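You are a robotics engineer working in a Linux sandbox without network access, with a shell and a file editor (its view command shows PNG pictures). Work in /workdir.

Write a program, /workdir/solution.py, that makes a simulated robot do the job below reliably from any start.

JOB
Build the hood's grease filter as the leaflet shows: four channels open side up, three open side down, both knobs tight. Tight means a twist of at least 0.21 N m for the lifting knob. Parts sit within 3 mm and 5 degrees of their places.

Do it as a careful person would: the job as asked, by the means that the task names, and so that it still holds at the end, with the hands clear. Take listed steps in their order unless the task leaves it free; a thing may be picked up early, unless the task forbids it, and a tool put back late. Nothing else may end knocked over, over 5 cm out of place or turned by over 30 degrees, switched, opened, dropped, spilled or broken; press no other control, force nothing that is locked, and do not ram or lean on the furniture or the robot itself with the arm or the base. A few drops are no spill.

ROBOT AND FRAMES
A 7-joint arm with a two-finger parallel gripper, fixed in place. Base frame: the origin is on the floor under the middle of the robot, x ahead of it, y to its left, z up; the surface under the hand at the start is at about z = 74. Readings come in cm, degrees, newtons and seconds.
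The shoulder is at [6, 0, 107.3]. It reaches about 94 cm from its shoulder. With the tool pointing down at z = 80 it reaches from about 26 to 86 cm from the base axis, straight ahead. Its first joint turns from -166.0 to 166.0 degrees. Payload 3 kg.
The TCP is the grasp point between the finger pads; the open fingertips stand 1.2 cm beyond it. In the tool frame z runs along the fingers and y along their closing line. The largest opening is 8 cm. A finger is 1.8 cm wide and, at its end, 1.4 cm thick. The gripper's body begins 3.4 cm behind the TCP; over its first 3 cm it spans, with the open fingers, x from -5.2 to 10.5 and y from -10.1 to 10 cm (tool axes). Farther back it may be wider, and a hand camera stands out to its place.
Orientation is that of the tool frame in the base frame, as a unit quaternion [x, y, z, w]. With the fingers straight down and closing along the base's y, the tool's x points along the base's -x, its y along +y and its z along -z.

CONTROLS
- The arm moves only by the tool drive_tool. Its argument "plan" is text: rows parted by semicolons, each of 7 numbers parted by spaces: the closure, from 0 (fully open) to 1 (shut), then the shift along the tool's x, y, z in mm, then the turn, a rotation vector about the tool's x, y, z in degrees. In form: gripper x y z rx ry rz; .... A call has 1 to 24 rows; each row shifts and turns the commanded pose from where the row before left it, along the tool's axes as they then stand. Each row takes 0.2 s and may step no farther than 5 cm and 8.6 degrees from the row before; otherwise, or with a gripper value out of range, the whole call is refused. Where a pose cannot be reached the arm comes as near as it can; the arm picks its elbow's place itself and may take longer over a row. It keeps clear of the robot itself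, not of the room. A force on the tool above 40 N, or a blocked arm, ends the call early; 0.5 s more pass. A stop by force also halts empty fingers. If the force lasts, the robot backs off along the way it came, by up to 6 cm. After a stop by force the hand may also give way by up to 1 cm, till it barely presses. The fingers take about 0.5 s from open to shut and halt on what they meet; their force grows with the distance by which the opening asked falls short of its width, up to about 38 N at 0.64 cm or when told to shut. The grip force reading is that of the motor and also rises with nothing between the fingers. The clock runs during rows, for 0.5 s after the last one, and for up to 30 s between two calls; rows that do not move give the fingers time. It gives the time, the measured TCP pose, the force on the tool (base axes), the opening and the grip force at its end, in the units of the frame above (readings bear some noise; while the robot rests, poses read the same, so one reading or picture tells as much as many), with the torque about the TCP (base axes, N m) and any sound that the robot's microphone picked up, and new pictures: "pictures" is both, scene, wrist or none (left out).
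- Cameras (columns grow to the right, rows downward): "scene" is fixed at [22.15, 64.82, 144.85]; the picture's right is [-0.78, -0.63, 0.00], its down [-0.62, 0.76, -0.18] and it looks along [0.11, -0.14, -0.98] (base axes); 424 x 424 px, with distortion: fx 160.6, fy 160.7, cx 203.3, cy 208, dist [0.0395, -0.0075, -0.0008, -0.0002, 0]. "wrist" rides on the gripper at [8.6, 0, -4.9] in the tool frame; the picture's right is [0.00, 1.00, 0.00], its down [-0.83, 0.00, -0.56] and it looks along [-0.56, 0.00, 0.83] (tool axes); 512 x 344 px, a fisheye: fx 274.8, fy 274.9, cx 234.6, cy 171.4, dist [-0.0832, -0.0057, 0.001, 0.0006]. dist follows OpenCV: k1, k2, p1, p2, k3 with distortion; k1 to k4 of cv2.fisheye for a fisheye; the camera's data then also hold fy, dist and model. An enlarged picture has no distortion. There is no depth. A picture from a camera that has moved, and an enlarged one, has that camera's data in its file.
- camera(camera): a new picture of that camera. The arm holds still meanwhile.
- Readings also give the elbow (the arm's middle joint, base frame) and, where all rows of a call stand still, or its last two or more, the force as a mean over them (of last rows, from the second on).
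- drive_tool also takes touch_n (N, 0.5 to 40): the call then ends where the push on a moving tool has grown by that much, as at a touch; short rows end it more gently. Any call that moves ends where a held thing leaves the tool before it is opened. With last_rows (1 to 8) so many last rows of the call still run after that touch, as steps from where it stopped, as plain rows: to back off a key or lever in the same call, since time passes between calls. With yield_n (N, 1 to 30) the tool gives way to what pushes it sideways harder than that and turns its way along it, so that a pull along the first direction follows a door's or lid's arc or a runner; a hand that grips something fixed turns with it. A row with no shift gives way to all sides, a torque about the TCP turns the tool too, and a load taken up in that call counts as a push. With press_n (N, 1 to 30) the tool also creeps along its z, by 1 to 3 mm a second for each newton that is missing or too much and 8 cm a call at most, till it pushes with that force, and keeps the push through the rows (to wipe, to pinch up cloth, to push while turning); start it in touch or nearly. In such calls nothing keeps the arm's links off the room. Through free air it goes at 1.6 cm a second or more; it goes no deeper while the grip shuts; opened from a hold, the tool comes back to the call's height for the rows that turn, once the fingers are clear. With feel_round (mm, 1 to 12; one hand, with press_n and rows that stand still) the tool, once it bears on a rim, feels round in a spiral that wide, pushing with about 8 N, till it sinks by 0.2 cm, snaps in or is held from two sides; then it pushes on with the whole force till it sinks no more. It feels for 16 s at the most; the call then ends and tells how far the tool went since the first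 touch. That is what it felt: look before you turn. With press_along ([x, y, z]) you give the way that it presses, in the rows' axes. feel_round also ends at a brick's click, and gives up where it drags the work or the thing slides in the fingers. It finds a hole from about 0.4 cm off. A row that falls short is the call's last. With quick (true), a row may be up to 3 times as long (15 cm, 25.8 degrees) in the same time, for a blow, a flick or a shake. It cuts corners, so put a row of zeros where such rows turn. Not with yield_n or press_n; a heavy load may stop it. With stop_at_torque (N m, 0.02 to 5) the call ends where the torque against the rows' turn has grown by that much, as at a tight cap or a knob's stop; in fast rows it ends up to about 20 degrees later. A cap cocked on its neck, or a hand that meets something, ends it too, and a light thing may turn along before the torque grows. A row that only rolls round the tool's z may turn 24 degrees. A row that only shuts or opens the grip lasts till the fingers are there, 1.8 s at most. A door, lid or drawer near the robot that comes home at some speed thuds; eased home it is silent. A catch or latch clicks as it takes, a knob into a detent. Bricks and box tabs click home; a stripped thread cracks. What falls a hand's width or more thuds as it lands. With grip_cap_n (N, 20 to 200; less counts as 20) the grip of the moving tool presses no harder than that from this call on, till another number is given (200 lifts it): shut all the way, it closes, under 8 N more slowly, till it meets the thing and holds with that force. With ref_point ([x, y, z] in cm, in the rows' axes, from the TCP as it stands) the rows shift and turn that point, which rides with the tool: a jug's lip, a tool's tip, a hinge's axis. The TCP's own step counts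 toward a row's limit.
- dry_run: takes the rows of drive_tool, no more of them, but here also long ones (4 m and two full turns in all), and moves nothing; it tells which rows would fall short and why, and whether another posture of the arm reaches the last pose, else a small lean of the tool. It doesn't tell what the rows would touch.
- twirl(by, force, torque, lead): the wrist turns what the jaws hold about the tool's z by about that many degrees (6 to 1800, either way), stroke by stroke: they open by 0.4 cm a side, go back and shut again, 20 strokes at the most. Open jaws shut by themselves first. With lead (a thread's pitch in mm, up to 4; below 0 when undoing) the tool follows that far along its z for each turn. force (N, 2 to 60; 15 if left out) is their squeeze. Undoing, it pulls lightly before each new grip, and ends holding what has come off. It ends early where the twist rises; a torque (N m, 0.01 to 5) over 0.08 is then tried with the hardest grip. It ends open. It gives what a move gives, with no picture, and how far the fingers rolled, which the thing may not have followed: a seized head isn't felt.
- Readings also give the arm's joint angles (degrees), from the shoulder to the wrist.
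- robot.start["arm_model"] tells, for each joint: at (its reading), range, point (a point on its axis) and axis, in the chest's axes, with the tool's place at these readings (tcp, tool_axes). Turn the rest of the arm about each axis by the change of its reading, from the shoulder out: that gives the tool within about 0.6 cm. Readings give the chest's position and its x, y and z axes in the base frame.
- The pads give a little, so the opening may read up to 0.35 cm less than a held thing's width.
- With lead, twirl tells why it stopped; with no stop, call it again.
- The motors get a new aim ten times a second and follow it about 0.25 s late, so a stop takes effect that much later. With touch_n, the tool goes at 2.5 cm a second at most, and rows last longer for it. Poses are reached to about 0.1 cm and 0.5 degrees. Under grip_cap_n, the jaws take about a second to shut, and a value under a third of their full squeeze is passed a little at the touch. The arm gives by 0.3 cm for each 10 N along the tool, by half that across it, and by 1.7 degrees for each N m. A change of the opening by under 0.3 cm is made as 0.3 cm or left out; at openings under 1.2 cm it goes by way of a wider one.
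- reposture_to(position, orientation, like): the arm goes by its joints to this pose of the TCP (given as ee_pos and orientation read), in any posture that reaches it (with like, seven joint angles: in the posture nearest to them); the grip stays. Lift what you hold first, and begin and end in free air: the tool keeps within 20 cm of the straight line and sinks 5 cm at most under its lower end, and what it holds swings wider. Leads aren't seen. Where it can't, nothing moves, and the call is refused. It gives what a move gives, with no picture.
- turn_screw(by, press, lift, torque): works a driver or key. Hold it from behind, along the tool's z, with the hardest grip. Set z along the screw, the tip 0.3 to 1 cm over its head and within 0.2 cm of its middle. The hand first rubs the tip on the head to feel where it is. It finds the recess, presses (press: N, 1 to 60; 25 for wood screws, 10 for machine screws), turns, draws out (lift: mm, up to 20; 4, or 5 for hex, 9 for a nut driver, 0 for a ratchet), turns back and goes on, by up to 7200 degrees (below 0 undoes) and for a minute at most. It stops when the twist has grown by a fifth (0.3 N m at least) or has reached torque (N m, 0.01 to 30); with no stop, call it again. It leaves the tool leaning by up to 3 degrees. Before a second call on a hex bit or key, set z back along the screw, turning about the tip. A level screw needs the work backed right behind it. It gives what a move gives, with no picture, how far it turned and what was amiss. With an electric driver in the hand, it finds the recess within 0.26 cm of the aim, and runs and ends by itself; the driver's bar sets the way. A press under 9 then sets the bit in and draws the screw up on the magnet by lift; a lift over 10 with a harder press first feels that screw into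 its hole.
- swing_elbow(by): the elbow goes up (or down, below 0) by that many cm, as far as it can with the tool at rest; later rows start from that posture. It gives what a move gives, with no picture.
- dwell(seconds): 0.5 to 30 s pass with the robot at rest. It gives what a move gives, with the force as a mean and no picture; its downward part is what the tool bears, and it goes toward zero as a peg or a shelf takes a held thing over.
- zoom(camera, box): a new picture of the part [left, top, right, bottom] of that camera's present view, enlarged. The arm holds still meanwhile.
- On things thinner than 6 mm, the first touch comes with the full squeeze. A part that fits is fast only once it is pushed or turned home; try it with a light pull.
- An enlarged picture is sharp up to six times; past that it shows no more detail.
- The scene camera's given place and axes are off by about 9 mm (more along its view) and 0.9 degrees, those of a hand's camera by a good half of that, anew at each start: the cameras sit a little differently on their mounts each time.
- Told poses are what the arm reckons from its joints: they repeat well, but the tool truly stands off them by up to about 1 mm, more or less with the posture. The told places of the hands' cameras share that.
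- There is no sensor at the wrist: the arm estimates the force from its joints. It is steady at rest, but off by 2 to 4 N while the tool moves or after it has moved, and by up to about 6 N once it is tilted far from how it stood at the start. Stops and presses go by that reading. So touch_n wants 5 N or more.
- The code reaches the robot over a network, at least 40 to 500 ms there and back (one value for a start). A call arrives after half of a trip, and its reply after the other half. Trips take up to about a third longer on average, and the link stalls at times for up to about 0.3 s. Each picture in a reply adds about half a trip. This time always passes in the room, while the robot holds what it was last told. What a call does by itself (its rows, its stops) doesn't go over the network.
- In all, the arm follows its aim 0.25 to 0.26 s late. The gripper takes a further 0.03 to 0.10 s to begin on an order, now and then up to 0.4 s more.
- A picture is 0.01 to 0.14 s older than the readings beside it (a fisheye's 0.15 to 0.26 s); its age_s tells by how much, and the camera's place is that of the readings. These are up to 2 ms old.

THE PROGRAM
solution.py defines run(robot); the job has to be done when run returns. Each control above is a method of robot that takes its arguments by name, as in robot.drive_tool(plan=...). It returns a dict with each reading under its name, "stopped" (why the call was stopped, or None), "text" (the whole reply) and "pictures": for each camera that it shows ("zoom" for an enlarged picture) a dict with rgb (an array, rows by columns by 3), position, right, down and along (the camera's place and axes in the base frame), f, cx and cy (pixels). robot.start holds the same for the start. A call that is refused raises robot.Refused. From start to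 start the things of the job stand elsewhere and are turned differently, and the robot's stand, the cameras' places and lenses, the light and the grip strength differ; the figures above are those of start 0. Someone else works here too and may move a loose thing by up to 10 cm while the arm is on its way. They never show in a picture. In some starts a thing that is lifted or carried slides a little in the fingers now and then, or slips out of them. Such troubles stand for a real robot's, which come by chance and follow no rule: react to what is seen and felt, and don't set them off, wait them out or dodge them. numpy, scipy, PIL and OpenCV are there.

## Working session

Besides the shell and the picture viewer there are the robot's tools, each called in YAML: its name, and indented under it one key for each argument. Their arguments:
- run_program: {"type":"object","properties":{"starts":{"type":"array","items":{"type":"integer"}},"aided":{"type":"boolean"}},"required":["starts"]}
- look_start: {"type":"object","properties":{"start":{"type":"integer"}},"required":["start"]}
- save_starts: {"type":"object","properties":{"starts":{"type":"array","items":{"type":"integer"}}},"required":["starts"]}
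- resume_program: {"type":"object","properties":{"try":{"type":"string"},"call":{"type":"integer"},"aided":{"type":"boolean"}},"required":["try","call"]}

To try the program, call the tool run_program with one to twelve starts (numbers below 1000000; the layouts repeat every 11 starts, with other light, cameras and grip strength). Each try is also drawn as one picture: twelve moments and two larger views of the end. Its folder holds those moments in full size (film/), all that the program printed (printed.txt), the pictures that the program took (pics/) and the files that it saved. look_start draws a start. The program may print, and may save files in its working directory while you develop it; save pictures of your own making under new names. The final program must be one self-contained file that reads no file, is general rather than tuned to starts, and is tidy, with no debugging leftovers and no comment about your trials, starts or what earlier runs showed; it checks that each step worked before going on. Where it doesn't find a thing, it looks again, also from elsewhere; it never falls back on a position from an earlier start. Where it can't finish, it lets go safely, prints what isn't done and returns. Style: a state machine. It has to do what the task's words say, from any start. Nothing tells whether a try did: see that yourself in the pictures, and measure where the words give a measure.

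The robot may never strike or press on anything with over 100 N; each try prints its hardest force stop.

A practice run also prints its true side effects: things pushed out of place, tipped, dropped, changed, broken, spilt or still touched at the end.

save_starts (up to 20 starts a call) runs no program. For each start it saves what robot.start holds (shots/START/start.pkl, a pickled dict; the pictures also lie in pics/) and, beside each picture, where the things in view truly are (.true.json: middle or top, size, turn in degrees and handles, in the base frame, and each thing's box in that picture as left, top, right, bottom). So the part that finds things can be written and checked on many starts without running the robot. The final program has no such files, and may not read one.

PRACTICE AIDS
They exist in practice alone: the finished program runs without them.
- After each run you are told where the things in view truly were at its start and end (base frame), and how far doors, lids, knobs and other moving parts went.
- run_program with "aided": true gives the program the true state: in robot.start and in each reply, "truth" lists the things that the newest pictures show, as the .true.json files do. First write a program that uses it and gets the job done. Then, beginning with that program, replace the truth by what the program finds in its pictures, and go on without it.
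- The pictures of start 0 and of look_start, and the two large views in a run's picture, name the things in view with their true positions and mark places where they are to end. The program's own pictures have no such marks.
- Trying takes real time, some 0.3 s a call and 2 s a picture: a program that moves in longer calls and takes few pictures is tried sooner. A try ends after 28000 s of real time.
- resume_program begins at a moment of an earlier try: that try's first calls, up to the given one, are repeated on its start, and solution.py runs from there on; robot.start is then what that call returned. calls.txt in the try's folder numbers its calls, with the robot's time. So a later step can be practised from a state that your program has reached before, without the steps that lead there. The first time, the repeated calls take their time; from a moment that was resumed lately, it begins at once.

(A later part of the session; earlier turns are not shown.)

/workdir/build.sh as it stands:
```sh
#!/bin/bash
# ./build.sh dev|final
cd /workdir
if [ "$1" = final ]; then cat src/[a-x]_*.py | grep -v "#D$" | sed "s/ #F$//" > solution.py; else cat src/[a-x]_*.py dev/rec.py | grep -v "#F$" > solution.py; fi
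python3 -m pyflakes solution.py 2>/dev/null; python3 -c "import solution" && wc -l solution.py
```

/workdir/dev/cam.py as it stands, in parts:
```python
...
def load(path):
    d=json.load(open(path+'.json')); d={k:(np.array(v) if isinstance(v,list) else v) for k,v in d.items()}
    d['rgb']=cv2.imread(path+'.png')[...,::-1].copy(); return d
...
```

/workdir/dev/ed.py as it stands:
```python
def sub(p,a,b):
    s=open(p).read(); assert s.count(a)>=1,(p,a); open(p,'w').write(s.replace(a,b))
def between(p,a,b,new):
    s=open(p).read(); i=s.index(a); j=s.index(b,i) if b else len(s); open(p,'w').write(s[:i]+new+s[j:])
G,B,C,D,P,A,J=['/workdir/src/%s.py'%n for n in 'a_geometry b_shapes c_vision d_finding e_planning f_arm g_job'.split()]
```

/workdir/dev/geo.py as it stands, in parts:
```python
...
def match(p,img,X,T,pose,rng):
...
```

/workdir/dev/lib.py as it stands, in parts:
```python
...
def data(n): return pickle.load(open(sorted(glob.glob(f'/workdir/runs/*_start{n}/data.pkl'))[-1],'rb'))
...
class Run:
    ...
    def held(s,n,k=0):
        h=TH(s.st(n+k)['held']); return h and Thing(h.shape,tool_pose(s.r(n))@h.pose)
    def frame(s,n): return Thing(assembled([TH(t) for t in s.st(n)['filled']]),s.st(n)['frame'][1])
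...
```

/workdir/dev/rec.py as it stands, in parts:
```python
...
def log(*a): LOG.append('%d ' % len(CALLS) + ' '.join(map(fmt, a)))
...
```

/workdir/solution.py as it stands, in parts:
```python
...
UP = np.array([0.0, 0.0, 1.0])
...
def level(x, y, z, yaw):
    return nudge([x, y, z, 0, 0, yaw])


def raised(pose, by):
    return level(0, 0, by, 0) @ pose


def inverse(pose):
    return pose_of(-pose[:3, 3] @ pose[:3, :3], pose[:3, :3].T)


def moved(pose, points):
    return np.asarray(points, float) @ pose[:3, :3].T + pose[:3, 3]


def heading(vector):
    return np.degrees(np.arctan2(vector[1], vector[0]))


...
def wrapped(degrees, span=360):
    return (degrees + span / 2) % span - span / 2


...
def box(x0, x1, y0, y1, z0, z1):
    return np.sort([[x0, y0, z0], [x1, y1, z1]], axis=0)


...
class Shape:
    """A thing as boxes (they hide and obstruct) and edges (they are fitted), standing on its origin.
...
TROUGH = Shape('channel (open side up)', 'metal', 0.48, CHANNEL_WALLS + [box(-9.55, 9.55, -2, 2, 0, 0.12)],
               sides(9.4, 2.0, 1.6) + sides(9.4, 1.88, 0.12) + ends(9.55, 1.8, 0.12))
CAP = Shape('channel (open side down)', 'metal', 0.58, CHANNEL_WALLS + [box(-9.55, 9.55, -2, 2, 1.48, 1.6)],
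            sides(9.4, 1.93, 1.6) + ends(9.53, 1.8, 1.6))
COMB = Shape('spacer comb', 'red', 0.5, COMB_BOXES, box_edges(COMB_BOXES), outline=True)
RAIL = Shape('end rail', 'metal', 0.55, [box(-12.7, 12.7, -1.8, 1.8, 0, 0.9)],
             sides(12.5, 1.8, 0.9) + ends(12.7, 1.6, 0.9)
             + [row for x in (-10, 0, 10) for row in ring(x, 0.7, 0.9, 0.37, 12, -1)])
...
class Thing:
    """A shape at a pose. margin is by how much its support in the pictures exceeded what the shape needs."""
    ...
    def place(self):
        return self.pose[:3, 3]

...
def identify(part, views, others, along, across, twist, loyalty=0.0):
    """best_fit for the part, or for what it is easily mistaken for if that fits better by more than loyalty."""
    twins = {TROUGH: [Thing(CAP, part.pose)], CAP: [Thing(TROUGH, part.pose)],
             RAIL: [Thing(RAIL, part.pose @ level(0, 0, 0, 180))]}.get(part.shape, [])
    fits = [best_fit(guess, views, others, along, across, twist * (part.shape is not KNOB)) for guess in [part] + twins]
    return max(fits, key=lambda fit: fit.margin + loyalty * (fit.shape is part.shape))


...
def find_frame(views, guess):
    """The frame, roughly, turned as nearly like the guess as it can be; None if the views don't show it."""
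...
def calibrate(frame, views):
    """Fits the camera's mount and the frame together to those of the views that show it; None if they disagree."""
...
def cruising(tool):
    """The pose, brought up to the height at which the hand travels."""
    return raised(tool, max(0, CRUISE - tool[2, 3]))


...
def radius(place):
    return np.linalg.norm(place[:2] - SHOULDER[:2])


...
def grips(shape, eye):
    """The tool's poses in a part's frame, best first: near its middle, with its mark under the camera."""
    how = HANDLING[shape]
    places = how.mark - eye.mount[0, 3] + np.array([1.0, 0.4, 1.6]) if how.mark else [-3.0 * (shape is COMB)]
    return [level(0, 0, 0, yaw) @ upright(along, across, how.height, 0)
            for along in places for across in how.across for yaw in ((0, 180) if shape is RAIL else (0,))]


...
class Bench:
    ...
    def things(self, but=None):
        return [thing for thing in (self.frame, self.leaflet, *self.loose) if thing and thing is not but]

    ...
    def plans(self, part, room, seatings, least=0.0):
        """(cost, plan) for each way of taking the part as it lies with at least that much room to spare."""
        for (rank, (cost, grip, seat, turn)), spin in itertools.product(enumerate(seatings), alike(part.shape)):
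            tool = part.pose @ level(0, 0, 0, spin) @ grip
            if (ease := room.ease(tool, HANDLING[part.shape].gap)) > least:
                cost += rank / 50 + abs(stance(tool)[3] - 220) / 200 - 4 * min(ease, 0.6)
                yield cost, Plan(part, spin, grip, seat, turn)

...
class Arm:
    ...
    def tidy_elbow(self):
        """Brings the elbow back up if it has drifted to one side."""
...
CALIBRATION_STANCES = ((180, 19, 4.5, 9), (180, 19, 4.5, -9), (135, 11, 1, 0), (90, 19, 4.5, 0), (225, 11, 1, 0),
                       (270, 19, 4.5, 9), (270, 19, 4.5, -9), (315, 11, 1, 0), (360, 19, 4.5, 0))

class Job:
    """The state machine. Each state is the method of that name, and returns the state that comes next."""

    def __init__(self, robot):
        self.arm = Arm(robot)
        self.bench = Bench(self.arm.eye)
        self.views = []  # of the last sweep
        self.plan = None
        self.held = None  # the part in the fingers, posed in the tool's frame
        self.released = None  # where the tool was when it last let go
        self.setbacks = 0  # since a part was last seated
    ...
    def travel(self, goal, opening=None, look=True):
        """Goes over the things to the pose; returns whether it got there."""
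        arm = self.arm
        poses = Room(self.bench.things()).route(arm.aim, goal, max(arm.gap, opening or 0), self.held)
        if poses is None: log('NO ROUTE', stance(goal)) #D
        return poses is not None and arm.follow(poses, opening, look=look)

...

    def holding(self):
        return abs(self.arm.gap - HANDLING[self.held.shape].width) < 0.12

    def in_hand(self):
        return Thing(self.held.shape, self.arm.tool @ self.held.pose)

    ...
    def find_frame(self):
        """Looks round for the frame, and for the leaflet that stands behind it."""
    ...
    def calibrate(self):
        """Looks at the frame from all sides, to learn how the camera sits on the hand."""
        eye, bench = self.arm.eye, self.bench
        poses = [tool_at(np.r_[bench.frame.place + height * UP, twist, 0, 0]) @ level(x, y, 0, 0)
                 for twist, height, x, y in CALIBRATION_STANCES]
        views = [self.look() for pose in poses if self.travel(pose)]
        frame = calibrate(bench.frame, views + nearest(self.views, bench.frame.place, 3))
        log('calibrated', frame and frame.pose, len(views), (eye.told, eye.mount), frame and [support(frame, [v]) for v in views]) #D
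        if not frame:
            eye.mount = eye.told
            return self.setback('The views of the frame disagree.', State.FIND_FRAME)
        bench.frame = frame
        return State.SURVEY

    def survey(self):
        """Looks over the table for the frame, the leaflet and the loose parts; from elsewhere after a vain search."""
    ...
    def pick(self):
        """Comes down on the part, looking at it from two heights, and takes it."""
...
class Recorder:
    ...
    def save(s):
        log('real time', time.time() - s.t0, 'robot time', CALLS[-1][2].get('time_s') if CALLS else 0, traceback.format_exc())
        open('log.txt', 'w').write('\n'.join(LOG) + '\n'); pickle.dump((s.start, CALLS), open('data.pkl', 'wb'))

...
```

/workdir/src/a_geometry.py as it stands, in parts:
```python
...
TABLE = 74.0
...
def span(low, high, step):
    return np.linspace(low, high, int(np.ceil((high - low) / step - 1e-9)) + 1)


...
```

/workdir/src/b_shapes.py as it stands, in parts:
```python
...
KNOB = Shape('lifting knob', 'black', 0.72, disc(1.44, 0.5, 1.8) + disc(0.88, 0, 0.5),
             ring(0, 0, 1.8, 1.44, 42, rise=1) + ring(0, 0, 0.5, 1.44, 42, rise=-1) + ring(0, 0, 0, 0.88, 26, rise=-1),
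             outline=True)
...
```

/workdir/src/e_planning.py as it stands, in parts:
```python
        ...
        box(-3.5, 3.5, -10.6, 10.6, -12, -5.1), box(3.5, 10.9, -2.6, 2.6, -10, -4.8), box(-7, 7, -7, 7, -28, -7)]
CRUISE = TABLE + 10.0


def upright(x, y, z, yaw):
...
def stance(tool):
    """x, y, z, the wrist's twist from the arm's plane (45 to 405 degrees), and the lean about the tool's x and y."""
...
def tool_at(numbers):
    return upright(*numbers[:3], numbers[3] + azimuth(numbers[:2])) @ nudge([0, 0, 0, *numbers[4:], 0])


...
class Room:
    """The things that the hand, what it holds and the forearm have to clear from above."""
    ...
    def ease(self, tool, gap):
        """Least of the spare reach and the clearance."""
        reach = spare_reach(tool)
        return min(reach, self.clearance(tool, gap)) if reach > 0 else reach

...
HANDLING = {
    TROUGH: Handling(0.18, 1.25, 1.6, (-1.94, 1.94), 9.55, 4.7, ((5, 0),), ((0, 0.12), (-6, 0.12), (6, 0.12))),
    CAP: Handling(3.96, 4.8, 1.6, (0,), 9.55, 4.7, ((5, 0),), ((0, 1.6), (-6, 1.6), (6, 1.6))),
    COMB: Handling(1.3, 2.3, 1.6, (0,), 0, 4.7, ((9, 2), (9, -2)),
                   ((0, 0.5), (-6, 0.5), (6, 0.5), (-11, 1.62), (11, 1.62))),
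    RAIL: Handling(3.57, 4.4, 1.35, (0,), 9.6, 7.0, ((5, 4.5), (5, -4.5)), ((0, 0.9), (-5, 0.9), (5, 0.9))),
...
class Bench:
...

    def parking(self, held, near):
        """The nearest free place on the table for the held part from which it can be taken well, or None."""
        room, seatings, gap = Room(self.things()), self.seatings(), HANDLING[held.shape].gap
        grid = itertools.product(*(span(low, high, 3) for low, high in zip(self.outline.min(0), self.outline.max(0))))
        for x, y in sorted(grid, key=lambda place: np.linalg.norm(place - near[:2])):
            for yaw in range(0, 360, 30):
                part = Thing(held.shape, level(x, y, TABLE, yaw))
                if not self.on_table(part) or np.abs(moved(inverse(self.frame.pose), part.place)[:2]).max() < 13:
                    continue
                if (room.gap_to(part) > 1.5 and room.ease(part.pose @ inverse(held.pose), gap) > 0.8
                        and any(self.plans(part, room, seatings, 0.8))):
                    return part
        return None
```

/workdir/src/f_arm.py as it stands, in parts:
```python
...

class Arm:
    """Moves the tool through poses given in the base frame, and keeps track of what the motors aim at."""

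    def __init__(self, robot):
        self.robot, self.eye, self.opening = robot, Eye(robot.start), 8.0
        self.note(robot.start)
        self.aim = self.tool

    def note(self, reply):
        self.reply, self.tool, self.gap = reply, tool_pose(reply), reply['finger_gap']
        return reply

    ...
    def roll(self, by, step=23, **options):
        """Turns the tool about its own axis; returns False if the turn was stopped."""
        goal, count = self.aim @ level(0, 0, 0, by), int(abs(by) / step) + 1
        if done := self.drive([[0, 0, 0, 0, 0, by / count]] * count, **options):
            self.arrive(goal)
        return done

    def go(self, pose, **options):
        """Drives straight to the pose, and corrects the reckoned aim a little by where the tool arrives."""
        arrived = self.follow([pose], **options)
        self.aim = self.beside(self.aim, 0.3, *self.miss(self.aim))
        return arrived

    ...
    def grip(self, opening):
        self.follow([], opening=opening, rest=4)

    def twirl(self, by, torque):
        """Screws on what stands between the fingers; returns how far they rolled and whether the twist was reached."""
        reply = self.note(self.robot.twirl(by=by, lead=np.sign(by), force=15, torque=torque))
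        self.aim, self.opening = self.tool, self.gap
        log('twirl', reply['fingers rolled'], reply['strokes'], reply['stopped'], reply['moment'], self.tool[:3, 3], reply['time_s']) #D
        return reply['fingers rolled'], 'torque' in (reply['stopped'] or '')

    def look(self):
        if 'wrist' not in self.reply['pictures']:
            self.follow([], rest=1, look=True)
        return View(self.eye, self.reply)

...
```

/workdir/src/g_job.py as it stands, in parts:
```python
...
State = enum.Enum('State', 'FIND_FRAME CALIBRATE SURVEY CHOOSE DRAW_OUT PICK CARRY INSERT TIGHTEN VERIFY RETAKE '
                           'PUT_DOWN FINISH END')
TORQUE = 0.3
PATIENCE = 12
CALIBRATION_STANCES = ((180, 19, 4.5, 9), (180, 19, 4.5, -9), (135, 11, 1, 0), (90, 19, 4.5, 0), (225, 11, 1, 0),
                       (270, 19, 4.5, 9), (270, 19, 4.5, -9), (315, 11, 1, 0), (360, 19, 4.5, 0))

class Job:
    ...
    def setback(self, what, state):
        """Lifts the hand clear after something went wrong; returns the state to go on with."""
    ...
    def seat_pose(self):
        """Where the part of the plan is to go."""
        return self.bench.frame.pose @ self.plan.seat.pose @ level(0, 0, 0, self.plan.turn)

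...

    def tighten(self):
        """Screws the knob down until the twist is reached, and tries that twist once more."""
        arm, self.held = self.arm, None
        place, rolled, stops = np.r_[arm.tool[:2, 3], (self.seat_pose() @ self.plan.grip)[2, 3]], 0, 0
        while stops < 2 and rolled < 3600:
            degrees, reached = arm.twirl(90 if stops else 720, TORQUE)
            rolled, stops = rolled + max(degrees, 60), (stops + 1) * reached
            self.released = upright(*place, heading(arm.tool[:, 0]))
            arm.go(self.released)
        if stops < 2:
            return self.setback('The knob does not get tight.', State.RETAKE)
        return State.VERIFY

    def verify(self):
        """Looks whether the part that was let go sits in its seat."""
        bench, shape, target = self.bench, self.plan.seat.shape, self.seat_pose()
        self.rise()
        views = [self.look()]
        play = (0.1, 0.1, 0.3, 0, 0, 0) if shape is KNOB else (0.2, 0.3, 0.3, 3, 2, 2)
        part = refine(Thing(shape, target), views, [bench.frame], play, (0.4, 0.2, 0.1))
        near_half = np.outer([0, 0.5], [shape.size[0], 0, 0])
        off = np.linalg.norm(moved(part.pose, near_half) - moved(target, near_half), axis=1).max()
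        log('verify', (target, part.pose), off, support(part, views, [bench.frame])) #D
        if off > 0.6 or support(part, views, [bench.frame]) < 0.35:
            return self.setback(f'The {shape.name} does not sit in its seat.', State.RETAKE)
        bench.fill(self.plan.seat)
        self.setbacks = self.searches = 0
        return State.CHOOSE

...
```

```bash
cd /workdir; cat > tmp/e.py <<'E'
exec(open('/workdir/dev/ed.py').read())
between(A,'    def twirl(self','    def look(self','''    def twirl(self, by):
        """Screws on what stands between the fingers; returns why that ended early, or an empty text."""
        reply = self.note(self.robot.twirl(by=by, lead=1, force=15, torque=TORQUE))
        self.aim, self.opening = self.tool, self.gap
        log('twirl', reply['fingers rolled'], reply['strokes'], reply['stopped'], reply['moment'], self.tool[:3, 3], reply['time_s']) #D
        return reply['stopped'] or ''

''')
sub(A,'class Arm:','TORQUE = 0.3\n\n\nclass Arm:')
sub(J,'TORQUE = 0.3\n','')
between(J,'    def tighten(self','    def verify(self','''    def tighten(self):
        """Screws the knob down, one stroke of the wrist at a time, until the twist is reached twice running."""
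        arm, self.held, stops = self.arm, None, 0
        self.released = self.bench.stroke_start(np.r_[arm.tool[:2, 3], (self.seat_pose() @ self.plan.grip)[2, 3]])
        for _ in range(24):
            stop = arm.twirl(np.clip(stance(arm.aim)[3] - 90, 10, STROKE))
            stops = stops + 1 if 'torque' in stop else 0
            if stops == 2:
                return State.VERIFY
            if (stop and not stops) or arm.gap < HANDLING[KNOB].gap - 0.3:
                break
            if not (arm.roll(stance(arm.aim)[3] - stance(self.released)[3])
                    and arm.go(self.released, step=0.3, rest=1, touch_n=10)):
                break
        arm.grip(HANDLING[KNOB].gap)
        return self.setback('The knob does not get tight.', State.RETAKE)

''')
sub(P,'''    def parking(self''','''    def stroke_start(self, place):
        """The pose of the tool, at that place, from which the wrist has most room for a stroke."""
        room = Room([self.leaflet, *self.loose])

        def worth(start):
            tools = [tool_at(np.r_[place, twist, 0, 0]) for twist in span(start - STROKE, start, 13)]
            return min(1.0, *(room.ease(tool, 4.5) for tool in tools)) - abs(start - 290) / 500

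        return tool_at(np.r_[place, max(range(220, 361, 10), key=worth), 0, 0])

    def parking(self''')
sub(P,'CRUISE = TABLE + 10.0\n','CRUISE = TABLE + 10.0\nSTROKE = 130\n')
E
python3 tmp/e.py; python3 - <<'E'
import pickle,glob
for n in range(0,22):
    try: print(n, pickle.load(open(f'/workdir/shots/{n}/start.pkl','rb'))['ee_pos'],end='; ')
    except Exception as e: print(n,'-',end='; ')
print()
for n in range(22,33): print(n, pickle.load(open(sorted(glob.glob(f'/workdir/runs/01[68]_start{n}/data.pkl'))[-1],'rb'))[0]['ee_pos'],end='; ')
E
ls shots/0 shots/0/pics; cat shots/0/pics/000_wrist.true.json | head -c 700
```

```text
0 [17.21, 34.51, 103.32]; 1 [49.15, 23.81, 102.99]; 2 [48.96, 4.88, 106.09]; 3 [44.02, 20.44, 103.64]; 4 [39.18, 30.61, 105.66]; 5 [35.17, 42.38, 99.42]; 6 [43.77, 33.97, 108.25]; 7 [13.79, 41.61, 107.22]; 8 [45.15, 19.34, 106.41]; 9 [37.45, -3.16, 108.99]; 10 [41.76, 15.33, 100.56]; 11 -; 12 -; 13 -; 14 -; 15 -; 16 -; 17 -; 18 -; 19 -; 20 -; 21 -; 
22 [12.78, 38.3, 100.4]; 23 [37.75, 30.44, 105.28]; 24 [41.0, -1.09, 104.97]; 25 [18.75, 48.57, 103.34]; 26 [5.93, 40.11, 100.09]; 27 [35.99, 32.51, 103.24]; 28 [46.19, -20.44, 101.12]; 29 [43.47, 7.5, 99.23]; 30 [48.43, -9.75, 102.4]; 31 [39.9, 1.47, 104.02]; 32 [37.48, 13.77, 108.33]; shots/0:
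pics
start.pkl

shots/0/pics:
000_scene.json
000_scene.png
000_scene.true.json
000_wrist.json
000_wrist.png
000_wrist.true.json
{"time_s": 0.0, "things": [{"name": "filter frame", "centre": [34.3, 46.3, 77.2], "size": [26.2, 23.8, 6.5], "yaw": -140.0, "tilt": 0, "foot_top_z": [74.0, 80.5], "box": [192, 67, 396, 272]}, {"name": "baffle channel", "centre": [14.5, 54.8, 74.8], "size": [4.0, 19.1, 1.6], "yaw": -26.0, "tilt": 0, "foot_top_z": [74.0, 75.6], "box": [312, 10, 429, 114]}, {"name": "baffle channel", "centre": [46.3, 21.9, 74.8], "size": [4.0, 19.1, 1.6], "yaw": -44.0, "tilt": 0, "foot_top_z": [74.0, 75.6], "box": [114, 200, 210, 267]}, {"name": "baffle channel", "centre": [2.5, 65.2, 74.8], "size": [4.0, 19.1, 1.6], "yaw": -42.0, "tilt": 0, "foot_top_z": [74.0, 75.6], "box": [376, -59, 470, 71]}, {"name": "baf
```

```bash
cd /workdir; cat > tmp/e.py <<'E'
exec(open('/workdir/dev/ed.py').read())
sub(J,'''        poses = [tool_at(np.r_[bench.frame.place + height * UP, twist, 0, 0]) @ level(x, y, 0, 0)
                 for twist, height, x, y in CALIBRATION_STANCES]
        views = [self.look() for pose in poses if self.travel(pose)]
''','''        views = self.circle(bench.frame.place, CALIBRATION_STANCES)
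''')
sub(J,'''    def holding(self):''','''    def circle(self, place, stances):
        """Views of a place on the table from those of the stances (twist, height, shift x, y) that have room."""
        room = Room(self.bench.things())
        poses = [tool_at(np.r_[place[:2], TABLE + height, twist, 0, 0]) @ level(x, y, 0, 0)
                 for twist, height, x, y in stances]
        return [self.look() for pose in poses if room.ease(pose, 8.0) > 0 and self.travel(pose, 8.0)]

    def holding(self):''')
sub(J,'''

class Job:''','''
SEARCH_STANCES = ((90, 19, 4.5, 0), (180, 19, 4.5, 9), (180, 19, 4.5, -9), (270, 19, 4.5, 9), (270, 19, 4.5, -9),
                  (360, 19, 4.5, 0))


class Job:''')
E
python3 tmp/e.py; cat > dev/drops.py <<'E'

STARTS = [[17.21, 34.51], [49.15, 23.81], [48.96, 4.88], [44.02, 20.44], [39.18, 30.61], [35.17, 42.38], [43.77, 33.97], [13.79, 41.61], [45.15, 19.34], [37.45, -3.16], [41.76, 15.33]]
class Dropper(Job):
    def drop(self, pose):
        shape = self.held.shape
        if pose is not None: self.travel(cruising(pose @ inverse(self.held.pose)), look=False)
        at = self.in_hand(); self.held = None
        self.arm.grip(HANDLING[shape].gap + 1.5); a = len(CALLS)
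        self.arm.go(raised(self.arm.aim, 3))
        views = self.circle(at.place, SEARCH_STANCES)
        T = [t for c in CALLS[a:] for t in c[2].get('truth', []) if t['name'].split()[-1] in shape.name or 'channel' in t['name'] and 'channel' in shape.name]
        t = min(T, key=lambda t: np.linalg.norm(t['centre'][:2] - at.place[:2]) - 5 * (t['tilt'] > 3), default=None)
        log('DROP', shape.name, a, len(CALLS), at.pose, str(t))
        seen = identify(Thing(shape, level(*(t['centre'][:2] if t else at.place[:2]), TABLE, heading(at.pose[:, 0]))), views[1:4], self.bench.things(), 2, 2, 30)
        if seen.margin > 0 and t and t['tilt'] < 3 and t['foot_top_z'][0] < 74.2: self.bench.loose.append(seen)
        elif t: self.bench.loose.append(Thing(Shape('x', 'metal', 0, [box(-shape.size[0] / 2, shape.size[0] / 2, -2.5, 2.5, 0, min(6, t['foot_top_z'][1] - 74))], shape.edges), level(*t['centre'][:2], TABLE, t['yaw'] + 90 * (t['size'][1] > t['size'][0])), -1))
    def insert(self):
        if len(self.bench.filled) < self.stage: return Job.insert(self)
        self.drop(self.seat_pose() @ level(*self.rng.uniform(-2.5, 2.5, 2), 0, self.rng.uniform(-8, 8)))
        return State.END
    def fetch(self, shape):
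        bench = self.bench; seatings = [(0, g, None, 0) for g in grips(shape, bench.eye)]
        options = [o for p in bench.loose if p.shape is shape and p.margin > .05 and not np.abs(moved(inverse(bench.frame.pose), p.place)[:2]).max() < 13 for o in bench.plans(p, Room(bench.things(p)), seatings, 0.2)]
        if not options: return False
        self.plan = options[self.rng.integers(len(options))][1]
        self.arm.tidy_elbow(); self.pick()
        return bool(self.held)
def run(robot):
    robot = Recorder(robot); job = Dropper(robot); bench = job.bench
    k = int(np.argmin([np.linalg.norm(np.array(s) - robot.start['ee_pos'][:2]) for s in STARTS])); job.rng = rng = np.random.default_rng(k)
    job.stage = [None, None, None, 0, 2, 4, 5, 6, 8, 9, 11][k]
    try:
        if job.stage is None:
            job.find_frame(); job.calibrate(); job.survey()
            todo = [COMB, KNOB] * 4 + [RAIL, TROUGH, CAP, TROUGH]
        else:
            job.run(); todo = {0: [TROUGH, COMB, CAP], 2: [CAP, RAIL, KNOB], 4: [RAIL, CAP, KNOB], 5: [CAP, RAIL], 6: [CAP, KNOB], 8: [RAIL, KNOB], 9: [KNOB], 11: [KNOB]}[job.stage]
        for i, shape in enumerate(todo):
            if not job.fetch(shape): log('none', shape.name); continue
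            here, pose = job.in_hand().pose, None
            if job.stage is not None or i >= 8:
                others = [p for p in bench.loose if p.shape in (TROUGH, CAP, RAIL) and 38 < radius(p.place) < 62]
                if others and shape is not KNOB and (job.stage is None or i != 1):
                    o = others[rng.integers(len(others))]; dy = wrapped(heading(o.pose[:, 0]) - heading(here[:, 0]), 180)
                    pose = level(*moved(o.pose, [rng.uniform(-4, 4), rng.choice([-1, 1]) * rng.uniform(2, 4), 0]), heading(here[:, 0]) + dy + rng.choice([0, 1]) * rng.uniform(-40, 40))
                else: pose = level(*moved(bench.frame.pose, [rng.uniform(-12, 12), rng.uniform(-12, 12), 0]), heading(here[:, 0]) + rng.uniform(-30, 30))
                if Room(bench.things()).ease(cruising(pose @ inverse(job.held.pose)), 4) < 0.5: pose = None
            job.drop(pose)
    finally:
        robot.save()
E
./build.sh dev; cat dev/drops.py >> solution.py; python3 -c "import solution"
```

```text
1407 solution.py
```

run_program:
  starts: [0,1,2,3,4,5,6,7,8,9,10]
  aided: true

```text
start 0: the program ran to its end; ended at 407 s after 159 calls; force stops 0; side effects: none; picture: runs/023_start0/film.png
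truly, at the start (base frame, cm): filter frame middle [34.3, 46.3, 77.2], turned -140.0 degrees; baffle channel middle [14.5, 54.8, 74.8], turned -26.0 degrees; baffle channel middle [46.3, 21.9, 74.8], turned -44.0 degrees; baffle channel middle [2.5, 65.2, 74.8], turned -42.0 degrees; baffle channel middle [-2.7, 79.5, 74.8], turned 24.0 degrees; baffle channel middle [41.6, 26.0, 74.8], turned 138.0 degrees; baffle channel middle [8.8, 61.2, 74.8], turned 135.0 degrees; baffle channel middle [52.3, 14.7, 74.8], turned 141.0 degrees; spacer comb middle [18.3, 76.2, 74.8], turned -49.0 degrees; end rail middle [60.3, 30.4, 74.4], turned -46.0 degrees; spacer comb middle [30.3, 82.6, 74.8], turned 148.0 degrees; end rail middle [65.9, 35.5, 74.4], turned -47.0 degrees; lifting knob middle [71.3, 10.6, 74.9], turned 57.0 degrees; lifting knob middle [64.6, 15.7, 74.9], turned -148.0 degrees
truly, at the end (base frame, cm): filter frame middle [34.3, 46.3, 77.2], turned -140.0 degrees; baffle channel middle [14.5, 54.8, 74.8], turned -26.0 degrees; baffle channel middle [46.3, 21.9, 74.8], turned -44.0 degrees; baffle channel middle [2.5, 65.2, 74.8], turned -42.0 degrees; baffle channel middle [49.5, 17.4, 76.4], turned -79.0 degrees; baffle channel middle [41.6, 26.0, 74.8], turned 138.0 degrees; baffle channel middle [8.8, 61.2, 74.8], turned 135.0 degrees; baffle channel middle [52.3, 14.7, 74.8], turned 141.0 degrees; spacer comb middle [18.3, 76.2, 74.8], turned -49.0 degrees; end rail middle [60.2, 30.4, 74.4], turned -46.0 degrees; spacer comb middle [30.3, 82.6, 74.8], turned 148.0 degrees; end rail middle [65.9, 35.5, 74.4], turned -47.0 degrees; lifting knob middle [71.7, 8.4, 74.9], turned 50.0 degrees; lifting knob middle [64.5, 15.7, 74.9], turned -148.0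 degrees; leaflet middle [63.6, 62.0, 87.3], turned -41.0 degrees

start 1: the program ran to its end; ended at 659 s after 219 calls; force stops 0; side effects: gf knob0 on the floor; picture: runs/023_start1/film.png
truly, at the start (base frame, cm): filter frame middle [40.3, 46.5, 77.2], turned -46.0 degrees; baffle channel middle [20.6, 54.5, 74.8], turned -51.0 degrees; baffle channel middle [52.4, 22.3, 74.8], turned -46.0 degrees; baffle channel middle [11.3, 65.0, 74.8], turned -47.0 degrees; baffle channel middle [1.3, 76.8, 74.8], turned -135.0 degrees; baffle channel middle [48.8, 28.3, 74.8], turned 135.0 degrees; baffle channel middle [15.9, 61.2, 74.8], turned 135.0 degrees; baffle channel middle [58.7, 15.7, 74.8], turned 130.0 degrees; spacer comb middle [22.7, 72.4, 74.8], turned -47.0 degrees; end rail middle [66.7, 31.9, 74.4], turned -54.0 degrees; spacer comb middle [36.0, 74.2, 74.8], turned -55.0 degrees; end rail middle [75.2, 33.5, 74.4], turned 135.0 degrees; lifting knob middle [59.2, 6.6, 74.9], turned 150.0 degrees; lifting knob middle [81.9, 41.2, 74.9], turned 76.0 degrees
truly, at the end (base frame, cm):

start 2: the program ran to its end; ended at 615 s after 228 calls; force stops 0; side effects: none; picture: runs/023_start2/film.png
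truly, at the start (base frame, cm): filter frame middle [46.7, 19.4, 77.2], turned 7.0 degrees; baffle channel middle [45.9, 37.7, 74.8], turned -83.0 degrees; baffle channel middle [45.5, -5.5, 74.8], turned 93.0 degrees; baffle channel middle [41.4, 55.3, 74.8], turned -84.0 degrees; baffle channel middle [52.3, 71.3, 74.8], turned 0.0 degrees; baffle channel middle [44.4, 1.5, 74.8], turned 87.0 degrees; baffle channel middle [44.2, 46.6, 74.8], turned 97.0 degrees; baffle channel middle [43.8, -16.6, 74.8], turned 92.0 degrees; spacer comb middle [60.4, 51.7, 74.8], turned -95.0 degrees; end rail middle [60.1, -9.2, 74.4], turned -92.0 degrees; spacer comb middle [67.8, 55.2, 74.8], turned 87.0 degrees; end rail middle [72.4, -6.8, 74.4], turned -70.0 degrees; lifting knob middle [42.0, -27.7, 74.9], turned -63.0 degrees; lifting knob middle [52.0, -24.0, 74.9], turned 121.0 degrees
truly, at the end (base frame, cm): filter frame middle [46.7, 19.4, 77.2], turned 7.0 degrees; baffle channel middle [45.9, 37.7, 74.8], turned -83.0 degrees; baffle channel middle [45.5, -5.5, 74.8], turned 93.0 degrees; baffle channel middle [43.8, -8.7, 76.2], turned -112.0 degrees; baffle channel middle [52.2, 71.3, 74.8], turned -1.0 degrees; baffle channel middle [44.4, 1.5, 74.8], turned 87.0 degrees; baffle channel middle [44.2, 46.7, 74.8], turned 98.0 degrees; baffle channel middle [47.6, 43.3, 77.0], turned 92.0 degrees; spacer comb middle [56.8, 51.1, 74.7], turned -82.0 degrees; end rail middle [41.4, 42.5, 76.0], turned 163.0 degrees; spacer comb middle [67.8, 55.2, 74.8], turned 87.0 degrees; end rail middle [72.4, -6.8, 74.4], turned -70.0 degrees; lifting knob middle [41.9, -27.7, 74.9], turned -63.0 degrees; lifting knob middle [52.0, -24.0, 74.9], turned 122.0 degrees

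start 3: the program ran to its end; ended at 376 s after 99 calls; force stops 0; side effects: none; picture: runs/023_start3/film.png
truly, at the start (base frame, cm): 
truly, at the end (base frame, cm): 
Not fitted: channel (open side up), channel (open side up), channel (open side up), channel (open side up), spacer comb, spacer comb, channel (open side down), channel (open side down), channel (open side down), end rail, end rail, lifting knob, lifting knob

start 4: the program ran to its end; ended at 386 s after 129 calls; force stops 0; side effects: none; picture: runs/023_start4/film.png
truly, at the start (base frame, cm): 
truly, at the end (base frame, cm):

start 5: the program ran to its end; ended at 660 s after 241 calls; force stops 0; side effects: none; picture: runs/023_start5/film.png
truly, at the start (base frame, cm): 
truly, at the end (base frame, cm): filter frame middle [28.6, 39.5, 77.2], turned -46.0 degrees; baffle channel middle [30.8, 37.5, 75.1], turned 134.0 degrees; baffle channel middle [22.4, 46.1, 75.1], turned 134.0 degrees; baffle channel middle [26.6, 41.8, 75.1], turned -46.0 degrees; baffle channel middle [34.9, 33.0, 75.1], turned 134.0 degrees; baffle channel middle [38.4, 20.9, 74.8], turned 150.0 degrees; baffle channel middle [7.9, 54.1, 74.8], turned 132.0 degrees; baffle channel middle [39.3, 34.0, 79.6], turned 116.0 degrees; spacer comb middle [11.3, 67.2, 74.7], turned -34.0 degrees; end rail middle [73.7, 37.8, 74.4], turned 164.0 degrees; spacer comb middle [26.5, 35.3, 77.9], turned 134.0 degrees; end rail middle [62.7, 21.3, 74.4], turned -38.0 degrees; lifting knob middle [35.3, 48.6, 79.0], turned 59.0 degrees; lifting knob middle [53.2, -4.1, 74.9], turned -142.0 degrees; leaflet middle [47.2, 61.6, 87.3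], turned -42.0 degrees

start 6: the program ran to its end; ended at 510 s after 191 calls; force stops 0; side effects: none; picture: runs/023_start6/film.png
truly, at the start (base frame, cm): filter frame middle [48.3, 9.0, 77.2], turned 175.0 degrees; baffle channel middle [44.9, 27.5, 74.8], turned -80.0 degrees; baffle channel middle [43.1, -17.4, 74.8], turned -84.0 degrees; baffle channel middle [51.6, 63.1, 74.8], turned -86.0 degrees; baffle channel middle [42.6, 49.8, 74.8], turned 71.0 degrees; baffle channel middle [41.2, -9.2, 74.8], turned 90.0 degrees; baffle channel middle [45.7, 36.4, 74.8], turned 87.0 degrees; baffle channel middle [42.2, -24.9, 74.8], turned 89.0 degrees; spacer comb middle [58.5, 42.5, 74.8], turned -90.0 degrees; end rail middle [60.2, -19.0, 74.4], turned -83.0 degrees; spacer comb middle [64.7, 38.6, 74.8], turned -87.0 degrees; end rail middle [79.2, -23.7, 74.4], turned -128.0 degrees; lifting knob middle [36.1, -38.2, 74.9], turned 129.0 degrees; lifting knob middle [42.6, -31.7, 74.9], turned -57.0 degrees
truly, at the end (base frame, cm): filter frame middle [48.1, 9.0, 77.2], turned 175.0 degrees; baffle channel middle [57.1, 8.3, 75.1], turned -5.0 degrees; baffle channel middle [39.1, 9.8, 75.1], turned -5.0 degrees; baffle channel middle [51.2, 8.8, 75.1], turned -5.0 degrees; baffle channel middle [45.1, 9.3, 75.1], turned -5.0 degrees; baffle channel middle [41.2, -9.2, 74.8], turned 90.0 degrees; baffle channel middle [46.1, -29.8, 75.6], turned 69.0 degrees; baffle channel middle [42.3, -24.9, 74.8], turned 89.0 degrees; spacer comb middle [47.6, 3.0, 76.7], turned 175.0 degrees; end rail middle [60.2, -19.0, 74.4], turned -83.0 degrees; spacer comb middle [48.5, 15.1, 78.2], turned 174.0 degrees; end rail middle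 [38.8, -1.0, 79.0], turned -106.0 degrees; lifting knob middle [36.1, -38.2, 74.9], turned 129.0 degrees; lifting knob middle [41.7, -33.8, 74.9], turned -58.0 degrees; leaflet middle [78.0, 14.5, 87.3], turned -88.0 degrees

start 7: the program ran to its end; ended at 602 s after 232 calls; force stops 0; side effects: none; picture: runs/023_start7/film.png
truly, at the start (base frame, cm): 
truly, at the end (base frame, cm):

start 8: the program ran to its end; ended at 617 s after 250 calls; force stops 0; side effects: none; picture: runs/023_start8/film.png
truly, at the start (base frame, cm): 
truly, at the end (base frame, cm): filter frame middle [47.3, 9.4, 77.2], turned 4.0 degrees; baffle channel middle [50.3, 9.6, 75.1], turned -176.0 degrees; baffle channel middle [38.3, 8.7, 75.1], turned 4.0 degrees; baffle channel middle [44.3, 9.1, 75.1], turned -176.0 degrees; baffle channel middle [56.4, 10.1, 75.1], turned -176.0 degrees; baffle channel middle [41.5, 9.1, 77.2], turned -176.0 degrees; baffle channel middle [55.1, 10.7, 78.6], turned -179.0 degrees; baffle channel middle [47.4, 9.5, 77.2], turned -176.0 degrees; spacer comb middle [47.0, 15.3, 76.7], turned -176.0 degrees; end rail middle [58.7, -19.4, 74.4], turned -91.0 degrees; spacer comb middle [47.8, 3.4, 76.7], turned 4.0 degrees; end rail middle [61.8, -22.6, 75.1], turned -99.0 degrees; lifting knob middle [34.7, -36.4, 74.9], turned 163.0 degrees; lifting knob middle [37.9, 8.2, 75.9], turned 46.0 degrees

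start 9: the program ran to its end; ended at 670 s after 278 calls; force stops 0; side effects: none; picture: runs/023_start9/film.png
truly, at the start (base frame, cm): filter frame middle [49.5, 20.8, 77.2], turned 176.0 degrees; baffle channel middle [45.0, 37.7, 74.8], turned -92.0 degrees; baffle channel middle [44.2, -7.5, 74.8], turned -88.0 degrees; baffle channel middle [42.4, 55.2, 74.8], turned -100.0 degrees; baffle channel middle [37.4, 73.1, 74.8], turned 166.0 degrees; baffle channel middle [45.0, -0.2, 74.8], turned 91.0 degrees; baffle channel middle [45.2, 46.3, 74.8], turned 98.0 degrees; baffle channel middle [45.1, -15.3, 74.8], turned 82.0 degrees; spacer comb middle [59.0, 50.5, 74.8], turned -90.0 degrees; end rail middle [58.9, -12.7, 74.4], turned -90.0 degrees; spacer comb middle [73.9, 52.0, 74.8], turned 163.0 degrees; end rail middle [73.2, -16.3, 74.4], turned -105.0 degrees; lifting knob middle [44.1, -28.4, 74.9], turned 179.0 degrees; lifting knob middle [37.2, -27.5, 74.9], turned 101.0 degrees
truly, at the end (base frame, cm): filter frame middle [49.4, 20.8, 77.2], turned 176.0 degrees; baffle channel middle [52.4, 20.7, 75.1], turned 176.0 degrees; baffle channel middle [58.4, 20.2, 75.1], turned -3.0 degrees; baffle channel middle [46.4, 21.2, 75.1], turned 176.0 degrees; baffle channel middle [40.3, 21.4, 75.1], turned 176.0 degrees; baffle channel middle [43.4, 21.3, 77.2], turned 177.0 degrees; baffle channel middle [55.4, 20.4, 77.2], turned 176.0 degrees; baffle channel middle [49.3, 21.0, 77.2], turned 176.0 degrees; spacer comb middle [49.0, 14.8, 76.7], turned 176.0 degrees; end rail middle [58.9, -12.7, 74.4], turned -90.0 degrees; spacer comb middle [49.7, 26.8, 76.7], turned -4.0 degrees; end rail middle [47.1, 12.9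, 78.9], turned 172.0 degrees; lifting knob middle [44.1, -28.4, 74.9], turned 179.0 degrees; lifting knob middle [55.4, 30.4, 79.0], turned 122.0 degrees; leaflet middle [79.3, 20.6, 87.3], turned -98.0 degrees

start 10: the program ran to its end; ended at 1033 s after 373 calls; force stops 0; side effects: gf knob0 on the floor; picture: runs/023_start10/film.png
truly, at the start (base frame, cm): 
truly, at the end (base frame, cm): filter frame middle [29.3, 36.5, 77.2], turned 134.0 degrees; baffle channel middle [31.5, 34.4, 75.1], turned -46.0 degrees; baffle channel middle [35.6, 30.2, 75.1], turned -46.0 degrees; baffle channel middle [27.2, 38.8, 75.1], turned 134.0 degrees; baffle channel middle [23.1, 43.1, 75.1], turned -46.0 degrees; baffle channel middle [33.5, 32.3, 77.2], turned -47.0 degrees; baffle channel middle [25.3, 40.9, 77.2], turned -46.0 degrees; baffle channel middle [29.4, 36.5, 77.2], turned 133.0 degrees; spacer comb middle [25.0, 32.4, 76.7], turned -46.0 degrees; end rail middle [36.5, 43.5, 78.6], turned -46.0 degrees; spacer comb middle [33.7, 40.7, 76.7], turned -46.0 degrees; end rail middle [22.1, 29.6, 78.6], turned 134.0 degrees; lifting knob middle [23.1, 30.3, 79.9], turned -94.0 degrees
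```

```bash
cd /workdir; cat > tmp/q.py <<'E'
exec(open('/workdir/dev/lib.py').read())
import re
cases=[]
for s in range(11):
    d=f'/workdir/runs/023_start{s}'
    for l in open(d+'/log.txt'):
        if ' DROP ' in l:
            m=re.match(r'\d+ DROP (.*?) (\d+) (\d+) \[(.*?)\] (.*)',l); t=eval(m[5]); p=np.array(m[4].split(),float)
            cases.append((s,m[1],int(m[2]),int(m[3]),p,t))
            print(len(cases)-1,s,m[1][-6:],m[2],m[3],p[:2],'%.0f'%p[5],t and (t['centre'],t['size'],t['yaw'],'tilt',t['tilt'],t['foot_top_z']))
        elif re.search('SETBACK|LOST|none|passed its|SOUND',l): print('   ',s,l.strip()[:110])
pickle.dump(cases,open('/workdir/tmp/cases.pkl','wb'))
E
python3 tmp/q.py
```

```text
    0 19 none spacer comb
0 0 g knob 30 38 [64.51 15.73] -90 ([64.6, 15.7, 74.9], [3.0, 3.0, 1.8], -148.0, 'tilt', 0, [74.0, 75.8])
    0 38 none spacer comb
    0 47 SOUND heard: thud
1 0 g knob 47 55 [64.56 15.74] -30 ([64.6, 15.7, 74.9], [3.0, 3.0, 1.8], -148.0, 'tilt', 0, [74.0, 75.8])
    0 55 none spacer comb
2 0 g knob 66 74 [64.52 15.81] -30 ([64.5, 15.7, 74.9], [3.0, 3.0, 1.8], -148.0, 'tilt', 0, [74.0, 75.8])
    0 74 none spacer comb
3 0 g knob 85 92 [71.21 10.51] -150 ([71.7, 8.4, 74.9], [3.0, 3.0, 1.8], 50.0, 'tilt', 0, [74.0, 75.8])
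4 0 d rail 103 110 [60.13 30.4 ] -46 ([60.2, 30.4, 74.4], [25.4, 3.6, 0.9], -46.0, 'tilt', 0, [74.0, 74.9])
5 0 de up) 123 130 [49.49 17.1 ] -169 ([52.3, 14.7, 74.8], [4.0, 19.1, 1.6], 141.0, 'tilt', 180, [74.0, 75.6])
    0 142 SETBACK The channel (open side down) lies otherwise than it seemed.
    0 144 none channel (open side down)
    0 157 SETBACK The channel (open side up) lies otherwise than it seemed.
    0 159 none channel (open side up)
6 1 r comb 35 42 [22.78 72.41] -47 ([22.7, 72.5, 74.8], [25.4, 1.4, 1.7], -47.0, 'tilt', 0, [74.0, 75.7])
7 1 g knob 53 60 [59.21  6.62] -150 ([59.5, 6.4, 74.9], [3.0, 3.0, 1.8], 150.0, 'tilt', 0, [74.0, 75.8])
    1 70 SOUND heard: thud
8 1 r comb 70 77 [22.71 72.49] -48 ([22.7, 72.5, 74.8], [25.4, 1.4, 1.7], -48.0, 'tilt', 0, [74.0, 75.7])
9 1 g knob 88 96 [59.4   6.36] 0 ([61.2, -3.2, 74.9], [3.0, 3.0, 1.8], 145.0, 'tilt', 0, [74.0, 75.8])
10 1 r comb 107 113 [22.75 72.5 ] -48 ([22.8, 72.5, 74.8], [25.4, 1.4, 1.7], -48.0, 'tilt', 0, [74.0, 75.7])
    1 123 SOUND heard: thud
11 1 g knob 123 131 [61.15 -3.22] -90 ([81.9, 41.2, 74.9], [3.0, 3.0, 1.8], 76.0, 'tilt', 0, [74.0, 75.8])
    1 141 SOUND heard: thud
12 1 r comb 141 147 [22.83 72.5 ] -48 ([22.8, 72.5, 74.8], [25.4, 1.4, 1.7], -48.0, 'tilt', 0, [74.0, 75.7])
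    1 147 none lifting knob
    1 156 SOUND heard: thud
13 1 d rail 156 162 [75.27 33.34] 135 ([75.2, 33.4, 74.4], [25.4, 3.6, 0.9], 136.0, 'tilt', 0, [74.0, 74.9])
14 1 de up) 173 181 [22.17 53.16] 42 ([23.2, 52.0, 75.7], [4.0, 19.1, 1.6], -50.0, 'tilt', 28, [74.0, 77.4])
15 1  down) 193 200 [19.6  61.06] -135 ([20.8, 60.0, 75.9], [4.0, 19.1, 1.6], -48.0, 'tilt', 27, [74.0, 77.7])
16 1 de up) 212 219 [48.89 24.8 ] -135 None
17 2 r comb 31 37 [60.46 51.68] -95 ([60.5, 51.7, 74.8], [25.4, 1.4, 1.7], -95.0, 'tilt', 0, [74.0, 75.7])
18 2 g knob 48 56 [ 41.99 -27.78] -150 ([41.9, -27.7, 74.9], [3.0, 3.0, 1.8], -63.0, 'tilt', 0, [74.0, 75.8])
    2 66 SOUND heard: thud
19 2 r comb 66 72 [60.51 51.63] -95 ([60.5, 51.6, 74.8], [25.4, 1.4, 1.7], -95.0, 'tilt', 0, [74.0, 75.7])
    2 85 SOUND heard: thud
20 2 g knob 85 92 [ 52. -24.] 180 ([52.0, -24.0, 74.9], [3.0, 3.0, 1.8], 121.0, 'tilt', 0, [74.0, 75.8])
21 2 r comb 119 126 [60.53 50.77] -95 ([56.8, 51.1, 74.7], [25.4, 1.4, 1.7], -82.0, 'tilt', 90, [74.0, 75.4])
    2 136 SOUND heard: thud
22 2 g knob 136 144 [ 41.91 -27.74] -90 ([41.9, -27.7, 74.9], [3.0, 3.0, 1.8], -63.0, 'tilt', 0, [74.0, 75.8])
    2 144 none spacer comb
23 2 g knob 155 163 [ 52.01 -24.04] -30 ([52.0, -24.0, 74.9], [3.0, 3.0, 1.8], 122.0, 'tilt', 0, [74.0, 75.8])
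24 2 d rail 179 186 [41.37 42.67] 162 ([41.4, 42.5, 76.0], [25.4, 3.6, 0.9], 163.0, 'tilt', 0, [75.6, 76.5])
25 2 de up) 199 206 [43.79 -8.71] 155 None
26 2  down) 217 224 [46.9  41.11] -173 ([47.6, 43.3, 77.0], [4.0, 19.1, 1.6], 92.0, 'tilt', 151, [74.0, 79.9])
    2 228 SETBACK The channel (open side up) is not where it was.
    2 228 none channel (open side up)
    3 8 SETBACK The frame or the leaflet is not in sight.
    3 16 SETBACK The frame or the leaflet is not in sight.
    3 24 SETBACK The frame or the leaflet is not in sight.
    3 32 SETBACK The frame or the leaflet is not in sight.
    3 40 SETBACK The frame or the leaflet is not in sight.
    3 48 SETBACK The frame or the leaflet is not in sight.
    3 56 SETBACK The frame or the leaflet is not in sight.
    3 64 SETBACK The frame or the leaflet is not in sight.
    3 71 SETBACK The frame or the leaflet is not in sight.
    3 78 SETBACK The frame or the leaflet is not in sight.
    3 85 SETBACK The frame or the leaflet is not in sight.
    3 92 SETBACK The frame or the leaflet is not in sight.
    3 99 SETBACK The frame or the leaflet is not in sight.
    3 99 none channel (open side up)
    3 99 none spacer comb
    3 99 none channel (open side down)
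27 4 de up) 78 86 [31.27 34.17] -38 None
28 4  down) 97 104 [56.58 23.74] 134 None
    4 110 SETBACK The fingers met something over the end rail.
    4 112 none end rail
29 4 g knob 122 129 [25.72 45.44] -91 None
    5 110 LOST [12.34 69.84 84.03 -166.86 66.89 -0.00] [-33.22 9.20 10.03 -179.75 -3.91 0.14] stopped in row 5: the 
    5 110 SETBACK The spacer comb slipped out of the fingers.
    5 123 LOST [11.82 70.54 84.02 166.78 -67.72 -0.36] [-34.08 9.31 10.02 179.88 3.11 -0.33] None
    5 123 SETBACK The spacer comb slipped out of the fingers.
    5 136 LOST [11.85 70.76 83.97 166.71 -67.87 0.18] [-34.22 9.49 9.97 -179.93 -2.94 -0.17] stopped in row 4: the h
    5 136 SETBACK The spacer comb slipped out of the fingers.
    5 149 SETBACK The fingers missed the spacer comb.
    5 158 SETBACK The spacer comb is not where it was.
30 5 r comb 184 192 [26.56 35.32] -46 None
    5 202 SOUND heard: thud
31 5 d rail 202 205 [73.77 37.75] 164 None
32 5  down) 216 223 [39.59 33.41] -155 ([39.3, 34.0, 79.6], [4.0, 19.1, 1.6], 116.0, 'tilt', 156, [78.1, 81.2])
33 5 g knob 234 241 [35.62 48.48] 24 ([35.3, 48.6, 79.0], [3.0, 3.0, 1.8], 59.0, 'tilt', 0, [78.1, 79.9])
34 6 r comb 147 154 [48.51 15.9 ] 173 ([48.5, 15.1, 78.2], [25.4, 1.4, 1.7], 174.0, 'tilt', 49, [76.3, 80.2])
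35 6  down) 166 173 [ 45.96 -28.34] 166 ([46.1, -29.8, 75.6], [4.0, 19.1, 1.6], 69.0, 'tilt', 155, [74.0, 77.2])
36 6 d rail 184 191 [38.23 -0.79] -107 ([38.8, -1.0, 79.0], [25.4, 3.6, 0.9], -106.0, 'tilt', 13, [78.1, 79.8])
    7 22 SETBACK The channel (open side up) is not where it was.
37 7  down) 185 193 [31.54 44.04] -56 None
38 7  down) 204 212 [ 4.08 55.09] 41 None
39 7 g knob 225 232 [50.26  2.32] 120 None
40 8  down) 203 211 [55.69 10.85] -89 ([55.1, 10.7, 78.6], [4.0, 19.1, 1.6], -179.0, 'tilt', 161, [76.2, 80.9])
41 8 d rail 225 232 [ 61.49 -22.45] -101 ([61.8, -22.6, 75.1], [25.4, 3.6, 0.9], -99.0, 'tilt', 11, [74.0, 76.2])
42 8 g knob 243 250 [37.9   8.17] -106 ([37.9, 8.2, 75.9], [3.0, 3.0, 1.8], 46.0, 'tilt', 25, [74.1, 77.6])
43 9 d rail 252 259 [46.83 11.88] 177 ([47.1, 12.9, 78.9], [25.4, 3.6, 0.9], 172.0, 'tilt', 14, [78.0, 79.9])
44 9 g knob 271 278 [55.31 30.27] 142 ([55.4, 30.4, 79.0], [3.0, 3.0, 1.8], 122.0, 'tilt', 0, [78.1, 79.9])
    10 119 LOST [13.72 69.32 84.01 166.13 -68.68 -0.18] [-34.44 11.07 10.01 179.73 2.07 -0.02] stopped in row 4: the 
    10 119 SETBACK The spacer comb slipped out of the fingers.
    10 279 SETBACK The end rail did not go in.
    10 292 SETBACK The end rail did not go in.
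    10 311 SETBACK The end rail did not go in.
    10 351 SOUND heard: thud
45 10 g knob 351 354 [20.63 26.42] -71 ([51.7, 49.1, 1.5], [3.0, 3.0, 1.8], 41.0, 'tilt', 90, [-0.6, 3.6])
46 10 g knob 367 373 [23.27 30.39] -139 ([23.1, 30.3, 79.9], [3.0, 3.0, 1.8], -94.0, 'tilt', 0, [79.0, 80.8])
```

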